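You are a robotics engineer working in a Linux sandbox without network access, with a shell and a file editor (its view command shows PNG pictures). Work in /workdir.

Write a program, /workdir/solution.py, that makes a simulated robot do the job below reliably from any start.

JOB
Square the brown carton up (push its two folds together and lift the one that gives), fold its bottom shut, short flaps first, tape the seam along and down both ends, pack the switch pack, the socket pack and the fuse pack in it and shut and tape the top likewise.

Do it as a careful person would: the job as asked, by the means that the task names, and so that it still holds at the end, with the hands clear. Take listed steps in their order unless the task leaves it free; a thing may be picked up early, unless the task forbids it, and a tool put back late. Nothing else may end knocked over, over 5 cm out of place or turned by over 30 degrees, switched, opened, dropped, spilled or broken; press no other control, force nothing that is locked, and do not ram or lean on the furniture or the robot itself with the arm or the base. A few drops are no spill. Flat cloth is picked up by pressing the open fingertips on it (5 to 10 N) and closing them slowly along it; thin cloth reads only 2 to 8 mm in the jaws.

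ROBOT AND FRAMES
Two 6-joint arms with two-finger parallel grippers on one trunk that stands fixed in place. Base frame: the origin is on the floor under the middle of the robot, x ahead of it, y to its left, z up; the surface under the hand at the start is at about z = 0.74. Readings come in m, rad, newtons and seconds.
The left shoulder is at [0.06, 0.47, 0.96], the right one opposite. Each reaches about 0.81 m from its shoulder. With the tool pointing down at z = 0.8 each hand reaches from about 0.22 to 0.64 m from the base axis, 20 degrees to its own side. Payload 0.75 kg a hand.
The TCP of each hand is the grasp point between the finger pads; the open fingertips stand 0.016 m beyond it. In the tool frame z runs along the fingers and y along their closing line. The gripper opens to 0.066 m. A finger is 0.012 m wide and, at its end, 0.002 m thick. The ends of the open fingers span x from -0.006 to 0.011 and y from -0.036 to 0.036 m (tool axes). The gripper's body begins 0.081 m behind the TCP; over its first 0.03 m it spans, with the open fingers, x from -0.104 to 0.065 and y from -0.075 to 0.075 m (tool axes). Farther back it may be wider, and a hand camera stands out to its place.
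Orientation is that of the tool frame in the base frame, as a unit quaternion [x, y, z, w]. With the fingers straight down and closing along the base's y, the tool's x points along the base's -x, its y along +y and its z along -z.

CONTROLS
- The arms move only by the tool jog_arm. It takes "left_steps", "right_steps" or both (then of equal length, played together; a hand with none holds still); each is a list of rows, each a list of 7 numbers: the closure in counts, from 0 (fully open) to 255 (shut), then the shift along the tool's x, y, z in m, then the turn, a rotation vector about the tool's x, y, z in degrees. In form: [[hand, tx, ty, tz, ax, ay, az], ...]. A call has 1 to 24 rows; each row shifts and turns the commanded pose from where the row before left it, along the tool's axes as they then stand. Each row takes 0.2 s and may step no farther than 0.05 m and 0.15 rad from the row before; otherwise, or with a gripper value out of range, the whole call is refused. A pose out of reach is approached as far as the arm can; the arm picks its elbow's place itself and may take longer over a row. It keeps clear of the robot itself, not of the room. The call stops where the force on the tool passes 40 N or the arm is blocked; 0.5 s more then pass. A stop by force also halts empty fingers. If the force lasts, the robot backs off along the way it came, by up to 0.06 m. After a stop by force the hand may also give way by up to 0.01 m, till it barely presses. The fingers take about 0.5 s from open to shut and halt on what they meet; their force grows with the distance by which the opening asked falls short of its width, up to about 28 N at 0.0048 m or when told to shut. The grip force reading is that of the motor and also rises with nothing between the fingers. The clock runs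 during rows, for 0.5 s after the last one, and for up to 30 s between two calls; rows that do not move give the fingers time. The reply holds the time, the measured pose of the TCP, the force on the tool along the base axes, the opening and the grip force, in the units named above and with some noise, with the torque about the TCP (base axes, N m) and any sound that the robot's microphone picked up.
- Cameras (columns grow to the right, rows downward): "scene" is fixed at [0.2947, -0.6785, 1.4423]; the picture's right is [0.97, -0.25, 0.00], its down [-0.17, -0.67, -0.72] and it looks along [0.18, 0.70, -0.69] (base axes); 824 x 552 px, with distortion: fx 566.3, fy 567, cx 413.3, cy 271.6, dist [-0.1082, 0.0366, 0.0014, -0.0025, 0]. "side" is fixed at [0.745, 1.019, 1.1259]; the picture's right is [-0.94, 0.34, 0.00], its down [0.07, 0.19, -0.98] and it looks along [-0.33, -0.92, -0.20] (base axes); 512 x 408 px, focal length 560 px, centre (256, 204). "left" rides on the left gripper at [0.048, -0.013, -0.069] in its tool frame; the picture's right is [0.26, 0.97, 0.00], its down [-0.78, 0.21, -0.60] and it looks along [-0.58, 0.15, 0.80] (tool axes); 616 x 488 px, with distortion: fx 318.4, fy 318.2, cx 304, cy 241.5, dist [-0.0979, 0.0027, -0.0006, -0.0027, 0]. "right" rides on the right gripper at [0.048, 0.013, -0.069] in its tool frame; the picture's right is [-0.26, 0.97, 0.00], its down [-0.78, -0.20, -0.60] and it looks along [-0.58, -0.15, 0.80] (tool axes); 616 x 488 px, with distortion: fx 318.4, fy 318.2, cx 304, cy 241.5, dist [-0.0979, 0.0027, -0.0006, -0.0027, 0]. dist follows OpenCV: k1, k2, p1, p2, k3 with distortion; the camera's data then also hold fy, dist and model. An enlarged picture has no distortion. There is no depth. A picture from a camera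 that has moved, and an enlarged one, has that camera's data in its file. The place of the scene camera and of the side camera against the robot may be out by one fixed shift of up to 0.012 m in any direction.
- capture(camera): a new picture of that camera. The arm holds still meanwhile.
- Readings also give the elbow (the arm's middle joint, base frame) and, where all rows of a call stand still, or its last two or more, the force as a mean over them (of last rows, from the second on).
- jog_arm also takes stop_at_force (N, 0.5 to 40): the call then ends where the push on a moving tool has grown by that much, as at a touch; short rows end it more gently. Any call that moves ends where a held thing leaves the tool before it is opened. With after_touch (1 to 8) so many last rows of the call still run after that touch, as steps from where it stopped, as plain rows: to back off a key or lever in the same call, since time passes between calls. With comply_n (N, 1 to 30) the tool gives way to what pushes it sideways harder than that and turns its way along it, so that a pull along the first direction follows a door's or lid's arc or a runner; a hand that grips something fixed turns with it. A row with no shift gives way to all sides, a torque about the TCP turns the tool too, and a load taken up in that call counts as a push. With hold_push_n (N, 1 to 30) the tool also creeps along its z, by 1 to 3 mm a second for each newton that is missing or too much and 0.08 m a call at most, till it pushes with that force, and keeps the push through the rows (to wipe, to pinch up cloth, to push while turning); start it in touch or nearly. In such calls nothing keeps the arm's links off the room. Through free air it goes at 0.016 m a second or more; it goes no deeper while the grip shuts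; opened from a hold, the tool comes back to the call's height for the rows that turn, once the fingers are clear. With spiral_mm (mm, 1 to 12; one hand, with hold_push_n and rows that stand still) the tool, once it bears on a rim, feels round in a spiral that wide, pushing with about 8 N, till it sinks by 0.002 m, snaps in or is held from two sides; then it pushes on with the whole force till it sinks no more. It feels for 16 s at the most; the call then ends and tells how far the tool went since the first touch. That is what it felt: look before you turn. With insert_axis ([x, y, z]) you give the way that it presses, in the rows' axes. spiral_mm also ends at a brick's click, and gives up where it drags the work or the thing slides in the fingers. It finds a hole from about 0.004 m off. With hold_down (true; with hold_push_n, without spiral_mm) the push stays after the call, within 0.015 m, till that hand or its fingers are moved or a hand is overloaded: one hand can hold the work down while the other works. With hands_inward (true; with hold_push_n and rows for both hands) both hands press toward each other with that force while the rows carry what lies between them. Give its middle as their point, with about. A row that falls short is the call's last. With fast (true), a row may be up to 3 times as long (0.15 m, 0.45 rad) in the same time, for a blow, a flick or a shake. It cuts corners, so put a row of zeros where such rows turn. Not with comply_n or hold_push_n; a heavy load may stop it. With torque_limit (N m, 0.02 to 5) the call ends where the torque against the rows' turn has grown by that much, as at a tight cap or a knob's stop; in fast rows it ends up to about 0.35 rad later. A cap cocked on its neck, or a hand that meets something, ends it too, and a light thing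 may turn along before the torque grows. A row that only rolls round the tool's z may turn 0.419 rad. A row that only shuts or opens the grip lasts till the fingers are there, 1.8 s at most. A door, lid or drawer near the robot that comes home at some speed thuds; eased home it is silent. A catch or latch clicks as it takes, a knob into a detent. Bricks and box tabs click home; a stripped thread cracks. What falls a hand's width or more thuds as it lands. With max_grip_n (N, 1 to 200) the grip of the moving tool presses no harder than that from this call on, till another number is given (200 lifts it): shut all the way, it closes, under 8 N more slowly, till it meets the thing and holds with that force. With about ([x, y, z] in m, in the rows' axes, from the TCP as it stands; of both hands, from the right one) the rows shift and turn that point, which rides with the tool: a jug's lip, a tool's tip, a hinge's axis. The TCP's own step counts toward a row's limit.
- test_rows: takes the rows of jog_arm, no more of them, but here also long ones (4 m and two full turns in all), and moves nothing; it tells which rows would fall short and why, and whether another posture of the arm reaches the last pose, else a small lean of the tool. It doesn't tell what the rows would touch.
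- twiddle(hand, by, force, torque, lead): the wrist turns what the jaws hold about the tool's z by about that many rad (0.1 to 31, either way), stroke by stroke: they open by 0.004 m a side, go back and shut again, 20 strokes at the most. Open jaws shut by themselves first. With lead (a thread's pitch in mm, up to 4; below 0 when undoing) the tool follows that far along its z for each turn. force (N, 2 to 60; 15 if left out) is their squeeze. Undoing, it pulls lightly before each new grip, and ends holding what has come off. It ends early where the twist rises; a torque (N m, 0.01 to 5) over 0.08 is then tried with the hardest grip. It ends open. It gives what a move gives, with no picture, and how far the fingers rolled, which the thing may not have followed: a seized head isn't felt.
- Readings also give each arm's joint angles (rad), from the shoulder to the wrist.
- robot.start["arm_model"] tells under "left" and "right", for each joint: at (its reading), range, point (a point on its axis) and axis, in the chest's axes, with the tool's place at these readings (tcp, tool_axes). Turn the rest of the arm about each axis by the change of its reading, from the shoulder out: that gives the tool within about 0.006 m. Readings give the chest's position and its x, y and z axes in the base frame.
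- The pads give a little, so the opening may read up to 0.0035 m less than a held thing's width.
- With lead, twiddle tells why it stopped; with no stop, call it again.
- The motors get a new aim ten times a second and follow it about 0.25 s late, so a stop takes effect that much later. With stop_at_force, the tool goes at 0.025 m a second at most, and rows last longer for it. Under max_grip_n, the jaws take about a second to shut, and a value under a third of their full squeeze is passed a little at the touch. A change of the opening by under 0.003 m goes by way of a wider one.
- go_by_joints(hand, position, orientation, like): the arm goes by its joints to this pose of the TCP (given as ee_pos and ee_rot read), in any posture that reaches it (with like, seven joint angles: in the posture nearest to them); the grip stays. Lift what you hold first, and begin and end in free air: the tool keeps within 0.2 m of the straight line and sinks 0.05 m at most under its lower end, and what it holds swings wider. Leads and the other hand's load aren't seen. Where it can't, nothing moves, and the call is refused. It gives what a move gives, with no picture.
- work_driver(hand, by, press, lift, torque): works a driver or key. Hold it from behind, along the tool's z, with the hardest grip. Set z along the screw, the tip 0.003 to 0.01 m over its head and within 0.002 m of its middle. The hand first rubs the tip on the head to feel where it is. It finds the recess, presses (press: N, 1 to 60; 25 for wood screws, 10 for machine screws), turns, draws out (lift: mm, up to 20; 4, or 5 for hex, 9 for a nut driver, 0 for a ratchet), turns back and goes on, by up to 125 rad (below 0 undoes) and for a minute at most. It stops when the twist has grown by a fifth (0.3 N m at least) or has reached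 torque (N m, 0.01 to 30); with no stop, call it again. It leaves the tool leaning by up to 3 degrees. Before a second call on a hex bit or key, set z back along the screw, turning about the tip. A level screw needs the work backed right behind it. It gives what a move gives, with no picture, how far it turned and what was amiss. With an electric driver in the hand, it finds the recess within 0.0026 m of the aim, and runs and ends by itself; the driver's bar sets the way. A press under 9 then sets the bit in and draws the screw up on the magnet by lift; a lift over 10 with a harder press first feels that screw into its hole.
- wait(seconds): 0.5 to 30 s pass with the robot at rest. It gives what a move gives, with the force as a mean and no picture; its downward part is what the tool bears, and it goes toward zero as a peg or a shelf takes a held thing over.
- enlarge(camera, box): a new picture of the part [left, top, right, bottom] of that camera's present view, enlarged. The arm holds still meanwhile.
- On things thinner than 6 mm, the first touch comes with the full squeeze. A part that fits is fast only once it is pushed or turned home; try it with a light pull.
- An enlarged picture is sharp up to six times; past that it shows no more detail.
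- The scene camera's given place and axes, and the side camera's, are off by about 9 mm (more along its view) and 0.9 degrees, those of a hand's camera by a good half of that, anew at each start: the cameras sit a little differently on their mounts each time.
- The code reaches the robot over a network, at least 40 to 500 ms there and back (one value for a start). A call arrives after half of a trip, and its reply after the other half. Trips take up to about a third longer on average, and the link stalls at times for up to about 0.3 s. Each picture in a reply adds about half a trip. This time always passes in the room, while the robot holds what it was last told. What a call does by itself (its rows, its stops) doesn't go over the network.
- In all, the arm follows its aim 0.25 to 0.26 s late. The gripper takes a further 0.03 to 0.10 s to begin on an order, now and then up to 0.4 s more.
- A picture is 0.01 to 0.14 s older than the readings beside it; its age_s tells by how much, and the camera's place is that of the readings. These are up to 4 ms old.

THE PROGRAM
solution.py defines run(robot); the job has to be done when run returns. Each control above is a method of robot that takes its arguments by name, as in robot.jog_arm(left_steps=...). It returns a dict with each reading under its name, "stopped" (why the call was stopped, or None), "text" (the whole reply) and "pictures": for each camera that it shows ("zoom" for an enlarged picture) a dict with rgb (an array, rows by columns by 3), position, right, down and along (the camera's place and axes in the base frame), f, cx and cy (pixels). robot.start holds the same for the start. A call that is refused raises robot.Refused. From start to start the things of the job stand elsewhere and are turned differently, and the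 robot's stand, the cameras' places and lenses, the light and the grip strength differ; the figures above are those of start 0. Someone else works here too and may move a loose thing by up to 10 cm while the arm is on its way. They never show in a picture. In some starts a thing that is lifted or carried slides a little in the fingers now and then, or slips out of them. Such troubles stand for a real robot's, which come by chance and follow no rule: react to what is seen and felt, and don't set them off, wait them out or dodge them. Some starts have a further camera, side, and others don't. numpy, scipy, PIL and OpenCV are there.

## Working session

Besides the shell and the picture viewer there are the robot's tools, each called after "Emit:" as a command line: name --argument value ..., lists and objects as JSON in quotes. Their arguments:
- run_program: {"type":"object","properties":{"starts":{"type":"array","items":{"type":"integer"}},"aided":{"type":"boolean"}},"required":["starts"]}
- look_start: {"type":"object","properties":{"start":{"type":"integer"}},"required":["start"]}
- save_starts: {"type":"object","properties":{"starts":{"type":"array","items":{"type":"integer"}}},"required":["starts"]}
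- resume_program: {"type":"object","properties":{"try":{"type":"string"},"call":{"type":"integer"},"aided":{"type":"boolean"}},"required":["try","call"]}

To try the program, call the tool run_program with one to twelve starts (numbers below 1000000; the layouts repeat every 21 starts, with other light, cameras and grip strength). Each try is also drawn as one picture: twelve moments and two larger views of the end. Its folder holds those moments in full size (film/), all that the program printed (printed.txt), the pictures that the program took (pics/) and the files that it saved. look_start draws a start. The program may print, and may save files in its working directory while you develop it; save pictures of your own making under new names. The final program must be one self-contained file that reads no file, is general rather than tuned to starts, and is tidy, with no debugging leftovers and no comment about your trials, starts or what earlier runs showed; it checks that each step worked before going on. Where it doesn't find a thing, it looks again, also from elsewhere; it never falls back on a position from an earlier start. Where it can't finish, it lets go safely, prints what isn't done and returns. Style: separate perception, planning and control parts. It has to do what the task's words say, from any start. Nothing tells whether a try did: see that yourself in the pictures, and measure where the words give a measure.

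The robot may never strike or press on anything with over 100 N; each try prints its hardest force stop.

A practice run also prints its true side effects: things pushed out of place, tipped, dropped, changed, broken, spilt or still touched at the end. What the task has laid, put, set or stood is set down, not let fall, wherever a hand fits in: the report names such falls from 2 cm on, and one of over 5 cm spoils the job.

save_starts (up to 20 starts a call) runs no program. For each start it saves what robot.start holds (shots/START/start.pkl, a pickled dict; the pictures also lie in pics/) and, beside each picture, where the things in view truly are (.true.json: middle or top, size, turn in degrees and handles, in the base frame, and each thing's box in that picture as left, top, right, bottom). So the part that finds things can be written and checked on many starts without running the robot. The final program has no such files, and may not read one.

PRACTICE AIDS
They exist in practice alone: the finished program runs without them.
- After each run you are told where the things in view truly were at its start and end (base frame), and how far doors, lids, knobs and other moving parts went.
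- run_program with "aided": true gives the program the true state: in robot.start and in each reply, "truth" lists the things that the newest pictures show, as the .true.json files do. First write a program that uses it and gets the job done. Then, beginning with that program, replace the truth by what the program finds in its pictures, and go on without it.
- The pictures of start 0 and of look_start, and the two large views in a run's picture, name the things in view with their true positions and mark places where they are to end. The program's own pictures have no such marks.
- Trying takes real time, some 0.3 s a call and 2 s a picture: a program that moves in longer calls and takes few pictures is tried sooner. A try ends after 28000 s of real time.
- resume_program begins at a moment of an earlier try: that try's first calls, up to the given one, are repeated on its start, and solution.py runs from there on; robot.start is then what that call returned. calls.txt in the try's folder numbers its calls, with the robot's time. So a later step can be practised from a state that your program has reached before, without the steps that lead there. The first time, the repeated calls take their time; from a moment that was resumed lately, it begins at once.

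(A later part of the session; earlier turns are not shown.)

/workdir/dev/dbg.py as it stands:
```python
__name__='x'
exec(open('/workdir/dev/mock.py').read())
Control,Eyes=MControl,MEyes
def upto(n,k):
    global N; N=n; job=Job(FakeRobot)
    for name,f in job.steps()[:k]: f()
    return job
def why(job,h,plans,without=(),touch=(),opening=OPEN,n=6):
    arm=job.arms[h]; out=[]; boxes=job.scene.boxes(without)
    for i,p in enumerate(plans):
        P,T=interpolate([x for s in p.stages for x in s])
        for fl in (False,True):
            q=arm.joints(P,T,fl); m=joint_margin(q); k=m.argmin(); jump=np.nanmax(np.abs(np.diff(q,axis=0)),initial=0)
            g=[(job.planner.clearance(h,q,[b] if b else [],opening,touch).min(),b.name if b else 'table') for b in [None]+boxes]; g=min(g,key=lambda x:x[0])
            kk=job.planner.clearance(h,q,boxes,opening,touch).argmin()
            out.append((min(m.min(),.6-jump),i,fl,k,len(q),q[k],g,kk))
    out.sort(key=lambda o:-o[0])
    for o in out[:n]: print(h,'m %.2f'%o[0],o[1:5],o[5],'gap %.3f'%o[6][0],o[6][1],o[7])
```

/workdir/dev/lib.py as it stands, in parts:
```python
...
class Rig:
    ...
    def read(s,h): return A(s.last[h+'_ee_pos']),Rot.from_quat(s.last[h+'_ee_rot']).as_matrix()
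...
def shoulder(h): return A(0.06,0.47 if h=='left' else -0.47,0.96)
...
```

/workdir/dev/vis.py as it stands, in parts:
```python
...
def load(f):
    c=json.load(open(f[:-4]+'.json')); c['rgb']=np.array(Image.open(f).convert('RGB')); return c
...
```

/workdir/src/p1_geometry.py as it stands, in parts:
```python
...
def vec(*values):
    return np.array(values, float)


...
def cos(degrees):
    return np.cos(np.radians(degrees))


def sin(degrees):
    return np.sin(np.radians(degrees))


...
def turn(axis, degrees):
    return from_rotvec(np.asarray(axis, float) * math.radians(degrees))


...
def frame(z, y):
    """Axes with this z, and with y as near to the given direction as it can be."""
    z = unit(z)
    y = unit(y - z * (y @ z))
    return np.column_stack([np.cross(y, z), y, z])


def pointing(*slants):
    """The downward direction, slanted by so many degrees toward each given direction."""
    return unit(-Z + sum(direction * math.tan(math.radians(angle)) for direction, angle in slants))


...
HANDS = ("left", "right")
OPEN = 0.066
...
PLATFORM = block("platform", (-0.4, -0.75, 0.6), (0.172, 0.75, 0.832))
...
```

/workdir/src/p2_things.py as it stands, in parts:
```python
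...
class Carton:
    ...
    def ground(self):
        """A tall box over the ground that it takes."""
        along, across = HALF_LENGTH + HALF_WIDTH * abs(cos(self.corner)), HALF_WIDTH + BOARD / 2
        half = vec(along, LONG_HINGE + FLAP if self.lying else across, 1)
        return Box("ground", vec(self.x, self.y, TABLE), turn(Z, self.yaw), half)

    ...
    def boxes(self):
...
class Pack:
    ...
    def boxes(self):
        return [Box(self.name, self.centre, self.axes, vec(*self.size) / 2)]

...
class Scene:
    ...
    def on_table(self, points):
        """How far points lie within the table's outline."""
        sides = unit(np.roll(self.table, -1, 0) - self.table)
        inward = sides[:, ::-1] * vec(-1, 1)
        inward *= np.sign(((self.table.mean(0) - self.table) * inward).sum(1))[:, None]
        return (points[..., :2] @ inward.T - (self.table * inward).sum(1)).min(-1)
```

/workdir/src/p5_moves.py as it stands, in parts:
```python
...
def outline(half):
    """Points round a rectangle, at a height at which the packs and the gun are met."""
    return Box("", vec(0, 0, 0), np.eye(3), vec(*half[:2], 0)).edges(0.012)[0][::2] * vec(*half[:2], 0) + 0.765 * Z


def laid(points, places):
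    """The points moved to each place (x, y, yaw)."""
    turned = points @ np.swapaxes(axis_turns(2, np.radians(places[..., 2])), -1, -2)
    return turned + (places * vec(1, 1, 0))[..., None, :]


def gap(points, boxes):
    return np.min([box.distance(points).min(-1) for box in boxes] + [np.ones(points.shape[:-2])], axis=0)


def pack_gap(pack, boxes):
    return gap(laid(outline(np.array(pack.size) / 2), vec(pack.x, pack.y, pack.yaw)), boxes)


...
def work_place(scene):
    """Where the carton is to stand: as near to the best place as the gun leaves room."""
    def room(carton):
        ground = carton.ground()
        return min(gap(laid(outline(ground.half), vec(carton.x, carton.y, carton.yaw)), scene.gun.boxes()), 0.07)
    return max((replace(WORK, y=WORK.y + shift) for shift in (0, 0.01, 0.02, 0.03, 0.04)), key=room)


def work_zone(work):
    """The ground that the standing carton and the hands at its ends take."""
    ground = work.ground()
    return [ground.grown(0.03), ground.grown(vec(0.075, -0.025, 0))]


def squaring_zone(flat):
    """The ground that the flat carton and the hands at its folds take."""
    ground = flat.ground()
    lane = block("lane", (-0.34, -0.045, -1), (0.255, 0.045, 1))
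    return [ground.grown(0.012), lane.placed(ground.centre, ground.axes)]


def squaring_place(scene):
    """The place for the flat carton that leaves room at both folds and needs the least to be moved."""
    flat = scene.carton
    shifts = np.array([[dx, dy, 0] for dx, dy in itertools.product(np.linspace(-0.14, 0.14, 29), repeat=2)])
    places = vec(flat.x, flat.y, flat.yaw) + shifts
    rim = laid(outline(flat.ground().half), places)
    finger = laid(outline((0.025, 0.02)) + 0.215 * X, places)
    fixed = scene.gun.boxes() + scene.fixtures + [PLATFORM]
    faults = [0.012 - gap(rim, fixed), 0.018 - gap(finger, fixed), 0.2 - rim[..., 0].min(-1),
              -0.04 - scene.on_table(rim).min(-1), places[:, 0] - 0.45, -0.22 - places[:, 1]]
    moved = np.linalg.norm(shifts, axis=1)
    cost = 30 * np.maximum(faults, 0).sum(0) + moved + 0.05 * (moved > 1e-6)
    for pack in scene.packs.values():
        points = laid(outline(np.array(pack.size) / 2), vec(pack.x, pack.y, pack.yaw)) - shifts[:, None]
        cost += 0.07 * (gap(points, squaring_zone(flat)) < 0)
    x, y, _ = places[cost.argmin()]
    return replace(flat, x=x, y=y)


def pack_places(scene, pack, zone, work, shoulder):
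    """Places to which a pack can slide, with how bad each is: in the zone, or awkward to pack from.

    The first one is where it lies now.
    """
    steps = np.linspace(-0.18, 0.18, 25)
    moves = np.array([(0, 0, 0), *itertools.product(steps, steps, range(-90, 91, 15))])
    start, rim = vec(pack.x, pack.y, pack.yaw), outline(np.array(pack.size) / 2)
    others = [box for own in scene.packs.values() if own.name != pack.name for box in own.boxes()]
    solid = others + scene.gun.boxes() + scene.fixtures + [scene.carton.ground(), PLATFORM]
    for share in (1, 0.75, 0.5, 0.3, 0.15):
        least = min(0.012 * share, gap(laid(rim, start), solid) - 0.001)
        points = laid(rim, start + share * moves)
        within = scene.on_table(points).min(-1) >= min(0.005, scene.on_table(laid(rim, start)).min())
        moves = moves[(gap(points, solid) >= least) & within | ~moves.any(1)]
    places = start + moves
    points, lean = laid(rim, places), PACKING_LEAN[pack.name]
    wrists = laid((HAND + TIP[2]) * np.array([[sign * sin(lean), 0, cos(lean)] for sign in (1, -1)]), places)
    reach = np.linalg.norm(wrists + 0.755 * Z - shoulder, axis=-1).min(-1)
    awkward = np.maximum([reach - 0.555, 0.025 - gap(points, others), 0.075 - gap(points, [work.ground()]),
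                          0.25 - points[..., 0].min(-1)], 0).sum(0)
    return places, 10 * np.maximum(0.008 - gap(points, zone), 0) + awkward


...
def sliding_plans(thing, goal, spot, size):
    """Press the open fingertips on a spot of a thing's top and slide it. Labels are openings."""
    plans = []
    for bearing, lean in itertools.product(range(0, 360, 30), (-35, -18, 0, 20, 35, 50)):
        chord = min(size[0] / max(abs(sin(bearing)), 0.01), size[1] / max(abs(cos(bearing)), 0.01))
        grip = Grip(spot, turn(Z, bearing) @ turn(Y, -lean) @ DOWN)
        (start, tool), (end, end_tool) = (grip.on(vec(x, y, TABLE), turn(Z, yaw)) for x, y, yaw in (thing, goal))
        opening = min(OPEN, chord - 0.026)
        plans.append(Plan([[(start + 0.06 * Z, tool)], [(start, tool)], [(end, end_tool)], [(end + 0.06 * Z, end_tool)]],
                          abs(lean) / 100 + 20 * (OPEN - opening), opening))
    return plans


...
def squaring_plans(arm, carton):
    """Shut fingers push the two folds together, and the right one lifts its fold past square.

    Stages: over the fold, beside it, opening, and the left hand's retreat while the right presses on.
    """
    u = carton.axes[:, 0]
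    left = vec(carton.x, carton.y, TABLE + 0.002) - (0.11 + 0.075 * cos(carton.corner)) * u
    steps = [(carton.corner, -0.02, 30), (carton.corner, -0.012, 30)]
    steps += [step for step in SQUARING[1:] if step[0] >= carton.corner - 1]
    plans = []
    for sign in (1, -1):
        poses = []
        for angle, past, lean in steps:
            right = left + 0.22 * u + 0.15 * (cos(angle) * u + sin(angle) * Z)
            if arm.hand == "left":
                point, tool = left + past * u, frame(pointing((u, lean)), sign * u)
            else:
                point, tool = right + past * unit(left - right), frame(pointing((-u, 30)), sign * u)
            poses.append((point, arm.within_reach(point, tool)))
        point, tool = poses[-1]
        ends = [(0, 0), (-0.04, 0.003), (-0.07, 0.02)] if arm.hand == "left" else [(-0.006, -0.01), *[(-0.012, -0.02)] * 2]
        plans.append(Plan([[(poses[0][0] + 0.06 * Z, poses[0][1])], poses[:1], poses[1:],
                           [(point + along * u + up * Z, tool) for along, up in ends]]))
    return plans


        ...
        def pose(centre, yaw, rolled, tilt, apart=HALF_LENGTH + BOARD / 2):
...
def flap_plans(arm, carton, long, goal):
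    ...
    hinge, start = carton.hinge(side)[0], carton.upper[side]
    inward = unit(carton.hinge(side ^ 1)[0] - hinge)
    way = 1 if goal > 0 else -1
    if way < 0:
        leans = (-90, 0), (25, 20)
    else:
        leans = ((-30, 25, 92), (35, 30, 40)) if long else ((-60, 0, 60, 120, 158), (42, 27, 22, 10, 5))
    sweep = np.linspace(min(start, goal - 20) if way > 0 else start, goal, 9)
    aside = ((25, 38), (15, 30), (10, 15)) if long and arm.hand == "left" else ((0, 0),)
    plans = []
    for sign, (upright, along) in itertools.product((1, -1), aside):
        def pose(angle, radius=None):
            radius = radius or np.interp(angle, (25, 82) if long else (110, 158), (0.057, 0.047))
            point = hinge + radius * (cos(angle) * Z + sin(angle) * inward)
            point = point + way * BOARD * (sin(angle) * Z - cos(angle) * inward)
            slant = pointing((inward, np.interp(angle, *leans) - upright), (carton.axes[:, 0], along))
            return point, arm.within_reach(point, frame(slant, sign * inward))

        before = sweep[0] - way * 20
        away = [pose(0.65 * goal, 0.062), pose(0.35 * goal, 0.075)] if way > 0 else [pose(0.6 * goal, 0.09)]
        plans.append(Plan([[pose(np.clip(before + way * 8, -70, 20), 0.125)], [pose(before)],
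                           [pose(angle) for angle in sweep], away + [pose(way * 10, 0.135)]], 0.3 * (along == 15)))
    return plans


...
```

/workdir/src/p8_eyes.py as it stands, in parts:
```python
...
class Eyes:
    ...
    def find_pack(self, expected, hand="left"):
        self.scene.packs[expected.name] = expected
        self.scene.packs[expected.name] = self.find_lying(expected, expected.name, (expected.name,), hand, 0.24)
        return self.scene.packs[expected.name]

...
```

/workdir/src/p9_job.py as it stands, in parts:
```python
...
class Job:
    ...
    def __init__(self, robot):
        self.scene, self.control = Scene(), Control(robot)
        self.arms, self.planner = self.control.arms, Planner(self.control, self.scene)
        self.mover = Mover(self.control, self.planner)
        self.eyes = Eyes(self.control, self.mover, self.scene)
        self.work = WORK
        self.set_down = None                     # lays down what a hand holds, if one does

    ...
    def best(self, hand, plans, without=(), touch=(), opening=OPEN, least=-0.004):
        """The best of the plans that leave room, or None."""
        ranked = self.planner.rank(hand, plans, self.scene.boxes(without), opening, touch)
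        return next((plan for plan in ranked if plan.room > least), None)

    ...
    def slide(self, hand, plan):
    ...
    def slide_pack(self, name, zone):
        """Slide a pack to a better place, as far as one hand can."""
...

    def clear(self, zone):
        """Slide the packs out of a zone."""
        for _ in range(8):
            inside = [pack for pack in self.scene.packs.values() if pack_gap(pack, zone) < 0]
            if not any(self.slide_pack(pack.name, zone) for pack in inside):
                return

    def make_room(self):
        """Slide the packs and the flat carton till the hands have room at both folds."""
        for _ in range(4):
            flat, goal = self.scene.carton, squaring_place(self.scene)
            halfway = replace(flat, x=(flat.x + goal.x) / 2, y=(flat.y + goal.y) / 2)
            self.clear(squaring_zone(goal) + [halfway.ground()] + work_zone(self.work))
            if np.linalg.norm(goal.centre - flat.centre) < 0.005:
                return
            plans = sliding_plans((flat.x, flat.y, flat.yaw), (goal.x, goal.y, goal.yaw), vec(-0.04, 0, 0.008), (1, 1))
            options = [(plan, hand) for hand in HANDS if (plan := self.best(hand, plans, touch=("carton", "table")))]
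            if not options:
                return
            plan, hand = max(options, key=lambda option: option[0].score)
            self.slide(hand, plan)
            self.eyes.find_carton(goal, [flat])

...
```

```bash
cd /workdir; python3 - <<'E'
p='src/p5_moves.py'; s=open(p).read()
s=s.replace("""    aside = ((25, 38), (15, 30), (10, 15)) if long and arm.hand == "left" else ((0, 0),)
    plans = []
    for sign, (upright, along) in itertools.product((1, -1), aside):""",
"""    if long and arm.hand == "left":
        aside = (25, 38, 0), (15, 30, 0), (10, 15, 0.3)
    else:
        aside = (0, 0, 0), (8, 0, 0.2), *([(8, -12, 0.4), (8, 12, 0.4)] if long else [])
    plans = []
    for sign, (upright, along, cost) in itertools.product((1, -1), aside):""")
s=s.replace("away + [pose(way * 10, 0.135)]], 0.3 * (along == 15)))","away + [pose(way * 10, 0.135)]], cost))")
s=s.replace("""    plans = []
    for sign in (1, -1):
        poses = []
        for angle, past, lean in steps:
            right = left + 0.22 * u + 0.15 * (cos(angle) * u + sin(angle) * Z)
            if arm.hand == "left":
                point, tool = left + past * u, frame(pointing((u, lean)), sign * u)
""","""    plans = []
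    for sign, aside in itertools.product((1, -1), (0, -15, 15) if arm.hand == "left" else (0,)):
        poses = []
        for angle, past, lean in steps:
            right = left + 0.22 * u + 0.15 * (cos(angle) * u + sin(angle) * Z)
            if arm.hand == "left":
                point = left + past * u
                tool = turn(u, aside * min((lean - 30) / 10, 1)) @ frame(pointing((u, lean)), sign * u)
""")
s=s.replace("""                           [(point + along * u + up * Z, tool) for along, up in ends]]))""","""                           [(point + along * u + up * Z, tool) for along, up in ends]], abs(aside) / 40))""")
open(p,'w').write(s)
E
(OMP_NUM_THREADS=1 python3 dev/mock.py 4 1 2 5 > /tmp/a.txt &  OMP_NUM_THREADS=1 python3 dev/mock.py 19 0 9 > /tmp/b.txt; wait); cat /tmp/a.txt /tmp/b.txt
```

```text
== layout 4
    slide left [0.312 0.188 0.774] -> [0.252 0.173 0.774] op 0.066
    l room -0.005 margin 0.37 cost 0.00 r room -0.005 margin 0.30 cost 0.00 swing
ok 26s calls 323 pics 43 robot 830s
== layout 1
    slide left [0.352 0.118 0.774] -> [0.382 0.148 0.774] op 0.066
    slide left [0.492 0.094 0.778] -> [0.507 0.094 0.778] op 0.066
    slide right [ 0.321 -0.158  0.748] -> [ 0.381 -0.118  0.748] op 0.066
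FAILED square the carton up the hands cannot both reach their places ['<module>', 'square', 'push_folds', 'both', 'g', 'pair']
== layout 2
    slide right [ 0.461 -0.192  0.748] -> [ 0.421 -0.172  0.748] op 0.066
    l room -0.005 margin 0.37 cost 0.00 r room -0.005 margin 0.30 cost 0.00 swing
    r room 0.012 margin 0.02 take_gun
    r room 0.012 margin 0.02 lay_back
    l room -0.005 margin 0.41 put_in
    r room 0.012 margin 0.02 take_gun
    r room 0.012 margin 0.02 lay_back
ok 23s calls 319 pics 44 robot 810s
== layout 5
    slide left [0.316 0.207 0.774] -> [0.271 0.207 0.774] op 0.066
    slide right [ 0.375 -0.065  0.748] -> [ 0.365 -0.065  0.748] op 0.066
    l room -0.005 margin 0.37 cost 0.00 r room -0.005 margin 0.30 cost 0.00 swing
    slide left [0.605 0.085 0.774] -> [0.515 0.13  0.774] op 0.059
ok 26s calls 336 pics 47 robot 848s
== layout 19
    slide right [ 0.365 -0.124  0.748] -> [ 0.355 -0.124  0.748] op 0.066
    l room -0.005 margin 0.37 cost 0.00 r room -0.005 margin 0.30 cost 0.00 swing
FAILED pack the fuse pack the fuse pack is not in the carton ['<module>', '<lambda>', 'pack']
== layout 0
    slide left [0.319 0.161 0.774] -> [0.244 0.146 0.774] op 0.066
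    slide right [ 0.281 -0.081  0.748] -> [ 0.351 -0.091  0.748] op 0.066
    slide left [0.244 0.146 0.774] -> [0.244 0.116 0.774] op 0.066
    slide left [0.244 0.116 0.774] -> [0.289 0.161 0.774] op 0.066
    l room -0.005 margin 0.37 cost 0.00 r room -0.005 margin 0.30 cost 0.00 swing
FAILED pack the fuse pack the fuse pack is not in the carton ['<module>', '<lambda>', 'pack']
== layout 9
    slide left [0.35  0.055 0.774] -> [0.275 0.13  0.774] op 0.066
    slide right [ 0.413 -0.186  0.748] -> [ 0.413 -0.166  0.748] op 0.066
    l room -0.005 margin 0.37 cost 0.00 r room -0.005 margin 0.30 cost 0.00 swing
    r room 0.014 margin 0.04 take_gun
    r room 0.014 margin 0.04 lay_back
FAILED pack the fuse pack the fuse pack is not in the carton ['<module>', '<lambda>', 'pack']
```

```bash
cd /workdir; cat > /tmp/d.py <<'E'
exec(open('/workdir/dev/dbg.py').read())
job=upto(19,9); self=job; name='fuse pack'
pack = self.scene.packs[name]
places, badness = pack_places(self.scene, pack, [], self.work, self.arms["left"].shoulder)
print(len(places),badness[0],badness.min(),places[badness.argmin()])
moves = places - places[0]
cost = badness + 0.1 * np.linalg.norm(moves[:, :2], axis=1) + np.abs(moves[:, 2]) / 9000
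cost[~moves.any(1) | (badness > badness[0] - 0.003) & (badness > 0)] = np.inf
options = []
for hand, limit in itertools.product(HANDS, (0.72, 0.68, 0.64, 0.6)):
    reach = np.linalg.norm(places[:, :2] - self.arms[hand].shoulder[:2], axis=1)
    for most in (90, 30, 0):
        own = np.where((reach < limit) & (np.abs(moves[:, 2]) <= most), cost, np.inf)
        if reach[0] < 0.75 and np.isfinite(own.min()):
            options.append((own.min(), own.argmin(), hand))
for c, index, hand in sorted(set(options)):
    print(c,places[index],hand,badness[index])
    why(job,hand,sliding_plans(places[0], places[index], pack.size[2] * Z, pack.size),(),(name,),OPEN,2)
E
OMP_NUM_THREADS=1 python3 /tmp/d.py
```

```text
3131 0.23211800489820567 0.0 [  0.465   0.084 132.   ]
0.02513932849767342 [ 0.48   0.084 72.   ] right 0.0017085794699534529
right m 0.15 (70, False, np.int64(15), 19) [ 0.962  1.073  0.833 -0.217  0.649  0.363] gap -0.039 carton upper flap 3 15
right m 0.13 (5, False, np.int64(3), 19) [ 0.397  1.088  0.937  1.018  0.75  -1.511] gap -0.037 carton upper flap 3 15
0.0361748245723039 [  0.48    0.054 132.   ] right 0.008294954470040805
right m 0.18 (64, False, np.int64(3), 18) [ 0.659  1.043  0.894 -0.405  0.684  0.697] gap -0.028 carton upper flap 3 15
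right m 0.04 (71, False, np.int64(14), 18) [ 0.675  1.181  0.744  0.956  0.994 -1.565] gap -0.039 carton upper flap 3 15
0.04529596702162286 [ 0.465  0.069 72.   ] right 0.021961443242466794
right m 0.22 (70, False, np.int64(3), 19) [ 0.548  1.005  0.97   0.197  0.572 -0.318] gap -0.028 carton upper flap 3 16
right m 0.14 (65, False, np.int64(15), 19) [ 1.12   1.079  0.957 -1.029  0.784  1.558] gap -0.029 carton upper flap 3 15
0.07768605288364651 [  0.465   0.024 132.   ] right 0.05061718045387667
right m 0.18 (64, False, np.int64(3), 18) [ 0.659  1.043  0.894 -0.405  0.684  0.697] gap -0.028 carton upper flap 3 7
right m 0.18 (30, False, np.int64(14), 18) [0.711 1.044 0.899 0.649 0.982 1.762] gap -0.030 carton upper flap 1 13
0.09273604734396171 [  0.465   0.024 102.   ] right 0.06900050824752521
right m 0.22 (70, False, np.int64(3), 18) [ 0.548  1.005  0.97   0.197  0.572 -0.318] gap -0.025 carton upper flap 3 9
right m 0.20 (30, False, np.int64(0), 18) [0.547 0.897 0.979 0.172 0.669 2.853] gap -0.031 carton upper flap 1 8
0.10559246766004518 [ 0.465  0.024 72.   ] right 0.08519026189694201
right m 0.25 (65, False, np.int64(3), 18) [ 0.693  0.972  1.182 -1.141  0.402  1.434] gap -0.028 carton upper flap 3 13
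right m 0.25 (65, True, np.int64(3), 18) [ 0.693  0.972  1.182  2.001 -0.402 -1.708] gap -0.028 carton upper flap 3 13
```

```bash
cd /workdir; python3 - <<'E'
p='src/p9_job.py'; s=open(p).read()
a=s.index("        options = []\n        for hand, limit in itertools.product(HANDS, (0.72")
b=s.index("    def clear(self, zone):")
s=s[:a]+"""        reach = np.array([np.linalg.norm(places[:, :2] - self.arms[hand].shoulder[:2], axis=1) for hand in HANDS])
        cost = np.where((reach < 0.72) & (reach[:, :1] < 0.75), cost, np.inf)
        for _ in range(40):
            side, index = np.unravel_index(cost.argmin(), cost.shape)
            if np.isinf(cost[side, index]):
                break
            plans = sliding_plans(places[0], places[index], pack.size[2] * Z, pack.size)
            plan = self.best(HANDS[side], plans, touch=(name,), least=0.002)
            if plan is not None:
                self.slide(HANDS[side], plan)
                self.eyes.find_pack(Pack(name, *places[index], pack.size), HANDS[side])
                return True
            cost[side, (np.abs(places - places[index]) < (0.035, 0.035, 50)).all(1)] = np.inf
        return False

"""+s[b:]
open(p,'w').write(s)
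E
cat > /tmp/d.py <<'E'
exec(open('/workdir/dev/dbg.py').read())
job=upto(1,1); job.work=work_place(job.scene); job.make_room()
c=job.scene.carton; print(c,job.scene.gun,job.scene.packs)
for h in HANDS: why(job,h,squaring_plans(job.arms[h],c),['carton'],('table',),0)
E
(OMP_NUM_THREADS=1 python3 /tmp/d.py > /tmp/a.txt &  OMP_NUM_THREADS=1 python3 dev/mock.py 19 0 9 > /tmp/b.txt; wait); cat /tmp/a.txt /tmp/b.txt
```

```text
Carton(x=np.float64(0.3988778360091808), y=np.float64(-0.15440955347243757), yaw=np.float64(-64.0), lying=True, corner=2.0, upper=(0.0, 0.0, 0.0, 0.0), lower=(0.0, 0.0, 0.0, 0.0)) Gun(x=0.369, y=-0.493, yaw=8.0) {'switch pack': Pack(name='switch pack', x=np.float64(0.382), y=np.float64(0.148), yaw=np.float64(-1.0), size=(0.115, 0.056, 0.034), foot=0.74), 'socket pack': Pack(name='socket pack', x=np.float64(0.507), y=np.float64(0.094), yaw=np.float64(74.0), size=(0.115, 0.056, 0.038), foot=0.74), 'fuse pack': Pack(name='fuse pack', x=0.589, y=0.018, yaw=-109.0, size=(0.085, 0.05, 0.034), foot=0.74)}
left m -0.01 (4, False, np.int64(3), 26) [1.034 0.611 1.9   0.364 0.116 1.138] gap 0.009 switch pack 18
left m -0.02 (1, True, np.int64(3), 26) [ 1.044  0.61   1.901 -2.816 -0.114  1.184] gap -0.006 switch pack 21
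left m -0.19 (2, False, np.int64(13), 26) [ 1.103  0.682  1.804 -1.194  0.106 -0.466] gap -0.042 platform 23
left m -0.91 (3, False, np.int64(13), 24) [ 1.037  0.675  1.836  1.846  0.05  -0.34 ] gap 0.018 table 16
left m -1.00 (0, True, np.int64(13), 24) [ 1.047  0.674  1.838 -1.236 -0.045 -0.391] gap -0.017 platform 21
left m -4.08 (0, False, np.int64(13), 24) [1.047 0.674 1.838 1.906 0.045 2.75 ] gap -0.017 platform 21
right m 0.44 (1, False, np.int64(3), 28) [ 0.074  0.777  1.511  0.54   1.127 -0.684] gap 0.004 gun roll 3
right m 0.43 (0, True, np.int64(0), 28) [ 0.07   0.643  1.528 -2.627 -1.229 -0.623] gap 0.002 gun roll 3
right m 0.10 (0, False, np.int64(24), 28) [0.541 0.423 1.638 0.59  1.108 2.952] gap 0.002 gun roll 3
right m 0.10 (1, True, np.int64(24), 28) [ 0.541  0.435  1.618 -2.554 -1.115  2.956] gap 0.004 gun roll 3
== layout 19
    slide right [ 0.365 -0.124  0.748] -> [ 0.355 -0.124  0.748] op 0.066
    l room -0.005 margin 0.37 cost 0.00 r room -0.005 margin 0.30 cost 0.00 swing
FAILED pack the fuse pack the fuse pack is not in the carton ['<module>', '<lambda>', 'pack']
== layout 0
    slide left [0.319 0.161 0.774] -> [0.244 0.146 0.774] op 0.066
    slide right [ 0.281 -0.081  0.748] -> [ 0.351 -0.091  0.748] op 0.066
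    slide left [0.244 0.146 0.774] -> [0.244 0.116 0.774] op 0.066
    slide left [0.244 0.116 0.774] -> [0.289 0.161 0.774] op 0.066
    l room -0.005 margin 0.37 cost 0.00 r room -0.005 margin 0.30 cost 0.00 swing
FAILED pack the fuse pack the fuse pack is not in the carton ['<module>', '<lambda>', 'pack']
== layout 9
    slide left [0.35  0.055 0.774] -> [0.275 0.13  0.774] op 0.066
    slide right [ 0.413 -0.186  0.748] -> [ 0.413 -0.166  0.748] op 0.066
    l room -0.005 margin 0.37 cost 0.00 r room -0.005 margin 0.30 cost 0.00 swing
    r room 0.014 margin 0.04 take_gun
    r room 0.014 margin 0.04 lay_back
FAILED pack the fuse pack the fuse pack is not in the carton ['<module>', '<lambda>', 'pack']
```

```bash
cd /workdir; python3 - <<'E'
p='src/p5_moves.py'; s=open(p).read()
a=s.index("def squaring_place(scene):")
b=s.index("def pack_places(")
s=s[:a]+'''def squaring_place(scene):
    """The place for the flat carton that leaves room at both folds and needs the least to be moved.

    If the carton is moved at all, it is to end with some room to spare.
    """
    flat, fixed, options = scene.carton, scene.gun.boxes() + scene.fixtures + [PLATFORM], []
    shifts = np.array([[dx, dy, 0] for dx, dy in itertools.product(np.linspace(-0.14, 0.14, 29), repeat=2)])
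    for yaw in {flat.yaw, np.clip(flat.yaw, -104, -78)}:
        turned = replace(flat, yaw=yaw)
        places = vec(flat.x, flat.y, yaw) + shifts
        rim = laid(outline(flat.ground().half), places)
        finger = laid(outline((0.025, 0.02)) + 0.215 * X, places)
        moved = np.linalg.norm(shifts, axis=1) + abs(yaw - flat.yaw) / 1000
        spare = 0.01 * (moved > 1e-6)
        faults = np.array([0.006 - gap(rim, fixed), 0.014 - gap(finger, fixed), 0.19 - rim[..., 0].min(-1),
                           -0.05 - scene.on_table(rim).min(-1), places[:, 0] - 0.46, -0.235 - places[:, 1]])
        cost = 30 * np.maximum(faults + spare, 0).sum(0) + moved + 6 * spare + (yaw > -72)
        for pack in scene.packs.values():
            points = laid(outline(np.array(pack.size) / 2), vec(pack.x, pack.y, pack.yaw)) - shifts[:, None]
            cost += 0.07 * (gap(points, squaring_zone(turned)) < spare)
        options.append((cost.min(), *places[cost.argmin()]))
    _, x, y, yaw = min(options)
    return replace(flat, x=x, y=y, yaw=yaw)


'''+s[b:]
s=s.replace("10 * np.maximum(0.008 - gap(points, zone), 0)","10 * np.maximum(0.014 - gap(points, zone), 0)")
open(p,'w').write(s)
p='src/p9_job.py'; s=open(p).read()
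s=s.replace("            if np.linalg.norm(goal.centre - flat.centre) < 0.005:\n","            if np.linalg.norm(goal.centre - flat.centre) < 0.005 and goal.yaw == flat.yaw:\n")
s=s.replace("halfway = replace(flat, x=(flat.x + goal.x) / 2, y=(flat.y + goal.y) / 2)","halfway = replace(flat, x=(flat.x + goal.x) / 2, y=(flat.y + goal.y) / 2, yaw=(flat.yaw + goal.yaw) / 2)")
open(p,'w').write(s)
E
cat > /tmp/d.py <<'E'
exec(open('/workdir/dev/dbg.py').read())
job=upto(19,9); self=job; name='fuse pack'
pack = self.scene.packs[name]; p0=vec(pack.x,pack.y,pack.yaw)
for g in ([.63,-.09,72],[.58,-.02,72],[.56,.02,72],[.6,-.04,72]):
    print(g); why(job,'right',sliding_plans(p0,vec(*g), pack.size[2] * Z, pack.size),(),(name,),OPEN,4)
print(job.scene.fixtures)
E
(OMP_NUM_THREADS=1 python3 /tmp/d.py > /tmp/a.txt &  OMP_NUM_THREADS=1 python3 dev/mock.py 1 2 > /tmp/b.txt; wait); cat /tmp/a.txt /tmp/b.txt
```

```text
[0.63, -0.09, 72]
right m 0.24 (65, False, np.int64(4), 8) [ 0.701  0.985  1.154 -1.113  0.415  1.409] gap -0.020 carton upper flap 3 4
right m 0.24 (65, True, np.int64(4), 8) [ 0.701  0.985  1.154  2.028 -0.415 -1.733] gap -0.020 carton upper flap 3 4
right m 0.20 (70, False, np.int64(4), 8) [ 0.557  1.019  0.942  0.183  0.585 -0.298] gap -0.017 carton upper flap 1 3
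right m 0.18 (30, False, np.int64(7), 8) [0.556 0.912 0.952 0.161 0.681 2.87 ] gap -0.025 carton upper flap 1 1
[0.58, -0.02, 72]
right m 0.20 (70, False, np.int64(8), 12) [ 0.709  1.024  0.932  0.025  0.575 -0.041] gap -0.031 carton upper flap 3 8
right m 0.19 (65, False, np.int64(8), 12) [ 0.858  1.034  1.051 -1.06   0.559  1.44 ] gap -0.038 carton upper flap 3 8
right m 0.19 (65, True, np.int64(8), 12) [ 0.858  1.034  1.051  2.082 -0.559 -1.702] gap -0.038 carton upper flap 3 8
right m 0.13 (5, False, np.int64(3), 12) [ 0.397  1.088  0.937  1.018  0.75  -1.511] gap -0.035 carton upper flap 1 7
[0.56, 0.02, 72]
right m 0.14 (70, False, np.int64(10), 14) [ 0.784  1.085  0.807 -0.049  0.639  0.081] gap -0.039 carton upper flap 3 9
right m 0.13 (5, False, np.int64(3), 14) [ 0.397  1.088  0.937  1.018  0.75  -1.511] gap -0.037 carton upper flap 3 10
right m 0.13 (5, True, np.int64(3), 14) [ 0.397  1.088  0.937 -2.124 -0.75   1.631] gap -0.037 carton upper flap 3 10
right m 0.11 (65, False, np.int64(10), 14) [ 0.931  1.112  0.888 -0.972  0.659  1.373] gap -0.038 carton upper flap 3 7
[0.6, -0.04, 72]
right m 0.19 (65, False, np.int64(7), 11) [ 0.807  1.029  1.062 -1.057  0.517  1.407] gap -0.037 carton upper flap 3 7
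right m 0.19 (65, True, np.int64(7), 11) [ 0.807  1.029  1.062  2.085 -0.517 -1.735] gap -0.037 carton upper flap 3 7
right m 0.18 (70, False, np.int64(7), 11) [ 0.659  1.037  0.905  0.076  0.591 -0.123] gap -0.024 carton upper flap 3 7
right m 0.13 (5, False, np.int64(3), 11) [ 0.397  1.088  0.937  1.018  0.75  -1.511] gap -0.032 carton upper flap 1 7
[Box(name='leaflet', centre=array([ 0.848, -0.1  ,  0.895]), axes=array([[1., 0., 0.],
       [0., 1., 0.],
       [0., 0., 1.]]), half=array([0.152, 0.2  , 0.155]))]
== layout 1
    slide left [0.352 0.118 0.774] -> [0.427 0.118 0.774] op 0.066
    slide right [ 0.321 -0.158  0.748] -> [ 0.351 -0.145  0.748] op 0.066
    l room -0.005 margin 0.37 cost 0.00 r room -0.005 margin 0.30 cost 0.00 swing
    slide left [0.427 0.118 0.774] -> [0.382 0.133 0.774] op 0.066
    slide left [0.589 0.018 0.774] -> [0.484 0.093 0.774] op 0.066
ok 25s calls 344 pics 49 robot 867s
== layout 2
    slide right [ 0.461 -0.192  0.748] -> [ 0.379 -0.179  0.748] op 0.066
    l room -0.005 margin 0.37 cost 0.00 r room -0.005 margin 0.30 cost 0.00 swing
    r room 0.012 margin 0.02 take_gun
    r room 0.012 margin 0.02 lay_back
    l room -0.005 margin 0.41 put_in
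    r room 0.012 margin 0.02 take_gun
    r room 0.012 margin 0.02 lay_back
ok 19s calls 319 pics 44 robot 808s
```

```bash
cd /workdir; python3 - <<'E'
p='src/p9_job.py'; s=open(p).read()
s=s.replace('''    def clear(self, zone):
        """Slide the packs out of a zone."""
        for _ in range(8):
            inside = [pack for pack in self.scene.packs.values() if pack_gap(pack, zone) < 0]
            if not any(self.slide_pack(pack.name, zone) for pack in inside):
                return
''','''    def clear(self, zone, reach=math.inf):
        """Slide the packs out of a zone, and to within that reach of the left shoulder."""
        for _ in range(8):
            astray = [pack for pack in self.scene.packs.values() if pack_gap(pack, zone) < 0
                      or np.linalg.norm((pack.centre - self.arms["left"].shoulder)[:2]) > reach]
            if not any(self.slide_pack(pack.name, zone) for pack in astray):
                return
''')
s=s.replace("self.clear(squaring_zone(goal) + [halfway.ground()] + work_zone(self.work))","self.clear(squaring_zone(goal) + [halfway.ground()] + work_zone(self.work), 0.7)")
s=s.replace("""        self.set_down = None                     # lays""","""        self.lead = 0.0                          # how far the gun is told across the seam to keep on it
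        self.set_down = None                     # lays""")
open(p,'w').write(s)
E
(OMP_NUM_THREADS=1 python3 dev/mock.py 19 0 9 3 6 7 8 10 > /tmp/a.txt &  OMP_NUM_THREADS=1 python3 dev/mock.py 13 16 11 12 14 15 17 18 > /tmp/b.txt; wait); cat /tmp/a.txt /tmp/b.txt | grep -v 'room -0.005 margin 0.37'
```

```text
== layout 19
    slide right [ 0.63  -0.096  0.774] -> [0.525 0.069 0.774] op 0.066
    slide right [ 0.365 -0.124  0.748] -> [ 0.345 -0.124  0.748] op 0.066
ok 20s calls 325 pics 45 robot 835s
== layout 0
    slide left [0.319 0.161 0.774] -> [0.244 0.146 0.774] op 0.066
    slide left [ 0.557 -0.043  0.774] -> [0.572 0.137 0.774] op 0.066
    slide right [ 0.281 -0.081  0.748] -> [ 0.351 -0.111  0.748] op 0.066
ok 25s calls 333 pics 46 robot 845s
== layout 9
    slide left [0.35  0.055 0.774] -> [0.245 0.115 0.774] op 0.066
    slide right [ 0.611 -0.133  0.774] -> [ 0.581 -0.013  0.774] op 0.059
    slide left [ 0.581 -0.013  0.774] -> [0.626 0.122 0.774] op 0.024
    slide right [ 0.413 -0.186  0.748] -> [ 0.363 -0.156  0.748] op 0.066
    slide left [0.245 0.115 0.774] -> [0.335 0.115 0.774] op 0.066
    r room 0.014 margin 0.04 take_gun
    r room 0.014 margin 0.04 lay_back
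    slide left [0.626 0.122 0.774] -> [0.521 0.122 0.774] op 0.066
    r room 0.014 margin 0.04 take_gun
    r room 0.014 margin 0.04 lay_back
ok 32s calls 355 pics 50 robot 897s
== layout 3
    slide left [0.394 0.199 0.774] -> [0.274 0.199 0.774] op 0.066
    slide right [ 0.633 -0.07   0.774] -> [ 0.618 -0.025  0.774] op 0.066
    slide left [ 0.618 -0.025  0.774] -> [0.618 0.02  0.774] op 0.032
    slide left [0.618 0.02  0.774] -> [0.603 0.065 0.774] op 0.024
    slide right [ 0.446 -0.051  0.748] -> [ 0.426 -0.011  0.748] op 0.066
    slide left [0.603 0.065 0.774] -> [0.528 0.125 0.774] op 0.066
ok 31s calls 349 pics 50 robot 878s
== layout 6
    slide left [0.512 0.232 0.778] -> [0.677 0.127 0.778] op 0.039
    slide left [0.677 0.127 0.778] -> [0.662 0.142 0.778] op 0.039
    r room 0.012 margin 0.02 take_gun
    r room 0.012 margin 0.02 lay_back
    slide left [0.36  0.249 0.774] -> [0.345 0.249 0.774] op 0.066
    l room 0.045 margin 0.02 put_in
    l room 0.049 margin 0.03 put_in
    l room -0.005 margin 0.41 put_in
    r room 0.012 margin 0.02 take_gun
    r room 0.012 margin 0.02 lay_back
ok 22s calls 328 pics 46 robot 832s
== layout 7
    slide left [0.32  0.227 0.774] -> [0.395 0.227 0.774] op 0.066
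    slide right [ 0.379 -0.098  0.748] -> [ 0.359 -0.068  0.748] op 0.066
    slide left [0.667 0.234 0.774] -> [0.562 0.234 0.774] op 0.066
ok 27s calls 334 pics 47 robot 840s
== layout 8
    slide left [0.325 0.151 0.774] -> [0.28  0.151 0.774] op 0.066
    slide right [ 0.392 -0.08   0.748] -> [ 0.362 -0.07   0.748] op 0.066
    l room 0.040 margin 0.03 put_in
ok 29s calls 326 pics 45 robot 819s
== layout 10
    slide left [0.312 0.076 0.774] -> [0.312 0.136 0.774] op 0.066
    slide left [0.423 0.083 0.778] -> [0.423 0.113 0.778] op 0.066
    slide left [0.536 0.095 0.774] -> [0.536 0.125 0.774] op 0.066
    l room -0.002 margin 0.03 cost 0.00 r room 0.043 margin 0.45 cost 0.00 push_folds
ok 29s calls 331 pics 45 robot 829s
== layout 13
    slide left [0.381 0.132 0.774] -> [0.426 0.162 0.774] op 0.066
    slide right [ 0.595 -0.111  0.774] -> [0.55  0.009 0.774] op 0.066
    slide right [ 0.325 -0.128  0.748] -> [ 0.357 -0.057  0.748] op 0.066
    slide left [0.55  0.009 0.774] -> [0.49  0.069 0.774] op 0.032
    slide left [0.49  0.069 0.774] -> [0.475 0.069 0.774] op 0.066
    slide left [0.475 0.069 0.774] -> [0.475 0.084 0.774] op 0.066
    l room -0.003 margin 0.10 put_in
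ok 29s calls 351 pics 52 robot 870s
== layout 16
    slide left [0.241 0.068 0.774] -> [0.226 0.143 0.774] op 0.066
    slide left [0.392 0.076 0.778] -> [0.452 0.121 0.778] op 0.066
    slide right [ 0.602 -0.17   0.774] -> [0.527 0.01  0.774] op 0.066
    slide right [ 0.31  -0.168  0.748] -> [ 0.34  -0.158  0.748] op 0.066
    slide left [0.226 0.143 0.774] -> [0.286 0.143 0.774] op 0.066
    slide left [0.527 0.01  0.774] -> [0.497 0.07  0.774] op 0.032
ok 30s calls 352 pics 51 robot 877s
== layout 11
    slide left [0.656 0.091 0.774] -> [0.596 0.121 0.774] op 0.066
ok 24s calls 314 pics 43 robot 800s
== layout 12
    slide left [0.257 0.225 0.774] -> [0.257 0.24  0.774] op 0.066
    l room -0.005 margin 0.41 put_in
ok 23s calls 316 pics 43 robot 800s
== layout 14
    slide left [0.364 0.114 0.774] -> [0.289 0.144 0.774] op 0.066
    slide left [0.654 0.108 0.774] -> [0.534 0.138 0.774] op 0.066
ok 27s calls 329 pics 45 robot 838s
== layout 15
    slide left [0.343 0.049 0.774] -> [0.268 0.109 0.774] op 0.066
    slide right [ 0.375 -0.186  0.748] -> [ 0.375 -0.166  0.748] op 0.066
    slide left [0.268 0.109 0.774] -> [0.358 0.139 0.774] op 0.066
    slide left [0.6   0.036 0.778] -> [0.57  0.081 0.778] op 0.066
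ok 29s calls 339 pics 48 robot 859s
== layout 17
    slide left [0.311 0.213 0.774] -> [0.386 0.258 0.774] op 0.066
    slide left [ 0.364 -0.042  0.748] -> [0.354 0.028 0.748] op 0.066
    l room -0.005 margin 0.57 cost 0.00 r room -0.005 margin 0.29 cost 0.00 swing
    slide left [0.559 0.078 0.774] -> [0.499 0.108 0.774] op 0.066
ok 28s calls 328 pics 47 robot 825s
== layout 18
    slide right [ 0.411 -0.055  0.748] -> [ 0.361 -0.065  0.748] op 0.066
ok 23s calls 313 pics 44 robot 801s
```

```bash
cd /workdir; grep -n -A16 "def boxpose" dev/lib.py; cat dev/d1.py; ls runs/055_start19 runs/057_start19; python3 - <<'E'
import json,glob
f=sorted(glob.glob('/workdir/shots/19/pics/*scene.true.json'))[0]
t=json.load(open(f))
for x in t['things']: print(json.dumps(x)[:1500])
print([k for k in t])
E
tail -5 runs/055_start19/calls.txt
```

```text
180:def boxpose(g):
181-    """centre of the walls and axes (u, h: bottom->top, w: front->back)"""
182-    T=g.truth; P=lambda k:A(T[k]['pivot'])
183-    h=unit(-A(T['right wall']['axis'])); u=-A(T['front bottom flap']['axis']); u=unit(u-h*(u@h)); w=np.cross(u,h)
184-    co,si=cs(T['right wall']['now'])
185-    return A(T['brown carton']['centre'])+.075*(co*u+si*w),np.column_stack([u,h,w])
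186-def plan_ok(h,poses,q0,verbose=True):
187-    out=[]
188-    for p,R in poses:
189-        qa=near(h,p,R,q0)
190-        if qa is None: out.append(None); print('  none',h,p); continue
191-        q0=qa[0]; out.append(qa)
192-        if verbose: print('  ',h[0],np.round(np.degrees(q0)),qa[1])
193-    return out
194-def part(g,name):
195-    t=g.truth[name]; return A(t['pivot']),unit(t['axis']),t['now']
196-def status(g,tag=''):


import pickle
def run(robot):
    c = Control(robot); scene = Scene(); pl = Planner(c, scene); mv = Mover(c, pl)
    scene.fixtures = [block("unseen", (0.2, -0.8, 0.7), (1, 0.6, 0.86)), block("unseen", (0.66, -0.8, 0.7), (1, 0.6, 1.2))]
    mounts = {h: given_mount(robot.start, h) for h in HANDS}
    for h in HANDS: c.arms[h].camera = mounts[h]
    raw = []; truth = {}
    def keep(pic, h, r):
        raw.append((pic, h, {k: c.measured(k) for k in HANDS}, dict(c.opening)))
        t = r.get('truth')
        for x in (t['things'] if isinstance(t, dict) else t): truth[x['name']] = x
    for h in HANDS: keep(robot.start['pictures'][h], h, robot.start)
    for h in HANDS:
        mv.park(other(h))
        for q in SURVEY[h]:
            mv.reach(h, np.array(q), hold=2, settle=False)
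            r = robot.capture(camera=h); c.note(r); keep(r['pictures'][h], h, r)
    r = robot.capture(camera='scene')
    for x in (r['truth']['things'] if isinstance(r['truth'], dict) else r['truth']): truth[x['name']] = x
    for p, *_ in raw: p['rgb'] = cv2.imencode('.png', p['rgb'])[1]
    pickle.dump((raw, mounts, truth), open('survey.pkl', 'wb'))
runs/055_start19:
calls.txt
film
film.png
pics
printed.txt
solution.py

runs/057_start19:
cal2.pkl
calls.txt
film
film.png
m.pkl
pics
poses.pkl
printed.txt
scene.pkl
solution.py
survey.pkl
{"name": "brown carton", "centre": [0.363, -0.089, 0.742], "size": [0.22, 0.101, 0.004], "yaw": -87.0, "tilt": 0, "foot_top_z": [0.74, 0.743]}
{"name": "switch pack", "centre": [0.452, 0.159, 0.757], "size": [0.115, 0.056, 0.034], "yaw": -175.0, "tilt": 0, "foot_top_z": [0.74, 0.774], "box": [319, 233, 375, 265]}
{"name": "brown carton inside", "top": [0.318, -0.091, 0.818], "size": [0.208, 0.138], "yaw": -87.0}
{"name": "socket pack", "centre": [0.61, 0.132, 0.759], "size": [0.115, 0.056, 0.038], "yaw": 118.0, "tilt": 0, "foot_top_z": [0.74, 0.778], "box": [399, 210, 451, 254]}
{"name": "fuse pack", "centre": [0.63, -0.096, 0.757], "size": [0.085, 0.05, 0.034], "yaw": 72.0, "tilt": 0, "foot_top_z": [0.74, 0.774], "box": [464, 272, 499, 315]}
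{"name": "brown carton back wall", "centre": [0.371, -0.238, 0.751], "moves": "turns", "axis": [-1.0, -0.05, 0.0], "pivot": [0.377, -0.348, 0.749], "now": 178.0, "shut_open": [90.0, 0.0], "box": [333, 337, 445, 450]}
{"name": "brown carton right wall", "centre": [0.373, -0.274, 0.744], "moves": "turns", "axis": [-1.0, -0.05, 0.0], "pivot": [0.369, -0.199, 0.743], "now": 2.0, "shut_open": [90.0, 0.0], "box": [389, 427, 442, 450]}
{"name": "brown carton back bottom flap", "centre": [0.282, -0.243, 0.751], "handles": [[0.254, -0.28, 0.751]], "moves": "turns", "axis": [0.05, -1.0, 0.0], "pivot": [0.32, -0.241, 0.751], "now": 0.0, "shut_open": [90.0, 0.0], "box": [294, 357, 387, 467]}
{"name": "brown carton back top flap", "centre": [0.46, -0.234, 0.751], "handles": [[0.489, -0.232, 0.751]], "moves": "turns", "axis": [-0.05, 1.0, 0.0], "pivot": [0.422, -0.236, 0.751], "now": 0.0, "shut_open": [90.0, 0.0], "box": [386, 324, 484, 424]}
{"name": "brown carton right bottom flap", "centre": [0.288, -0.278, 0.744], "handles": [[0.257, -0.256, 0.744]], "moves": "turns", "axis": [-0.05, 1.0, -0.03], "pivot": [0.326, -0.276, 0.744], "now": -0.0, "shut_open": [90.0, 0.0], "box": [344, 448, 387, 468]}
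{"name": "brown carton right top flap", "centre": [0.458, -0.269, 0.744], "handles": [[0.487, -0.267, 0.744]], "moves": "turns", "axis": [0.05, -1.0, 0.03], "pivot": [0.42, -0.271, 0.744], "now": -0.0, "shut_open": [90.0, 0.0], "box": [445, 408, 481, 424]}
{"name": "brown carton left wall", "centre": [0.361, -0.054, 0.748], "moves": "turns", "axis": [-1.0, -0.05, 0.0], "pivot": [0.365, -0.129, 0.749], "now": 2.0, "shut_open": [90.0, 0.0], "box": [306, 292, 383, 356]}
{"name": "brown carton front bottom flap", "centre": [0.274, -0.094, 0.742], "handles": [[0.242, -0.06, 0.742]], "moves": "turns", "axis": [-0.05, 1.0, 0.0], "pivot": [0.312, -0.091, 0.742], "now": 0.0, "shut_open": [90.0, 0.0], "box": [267, 322, 333, 403]}
{"name": "brown carton front top flap", "centre": [0.452, -0.084, 0.742], "handles": [[0.481, -0.082, 0.742]], "moves": "turns", "axis": [0.05, -1.0, 0.0], "pivot": [0.413, -0.086, 0.742], "now": 0.0, "shut_open": [90.0, 0.0], "box": [386, 286, 420, 338]}
{"name": "brown carton left bottom flap", "centre": [0.276, -0.058, 0.748], "handles": [[0.248, -0.084, 0.749]], "moves": "turns", "axis": [0.05, -1.0, 0.03], "pivot": [0.314, -0.056, 0.748], "now": 0.0, "shut_open": [90.0, 0.0], "box": [269, 308, 335, 370]}
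{"name": "brown carton left top flap", "centre": [0.446, -0.049, 0.748], "handles": [[0.475, -0.047, 0.748]], "moves": "turns", "axis": [-0.05, 1.0, -0.03], "pivot": [0.408, -0.051, 0.748], "now": 0.0, "shut_open": [90.0, 0.0], "box": [352, 283, 419, 337]}
['time_s', 'things']
245 511.2 s jog_arm
246 512.8 s jog_arm
247 519.6 s wait
248 522.9 s jog_arm
249 523.2 s enlarge
```

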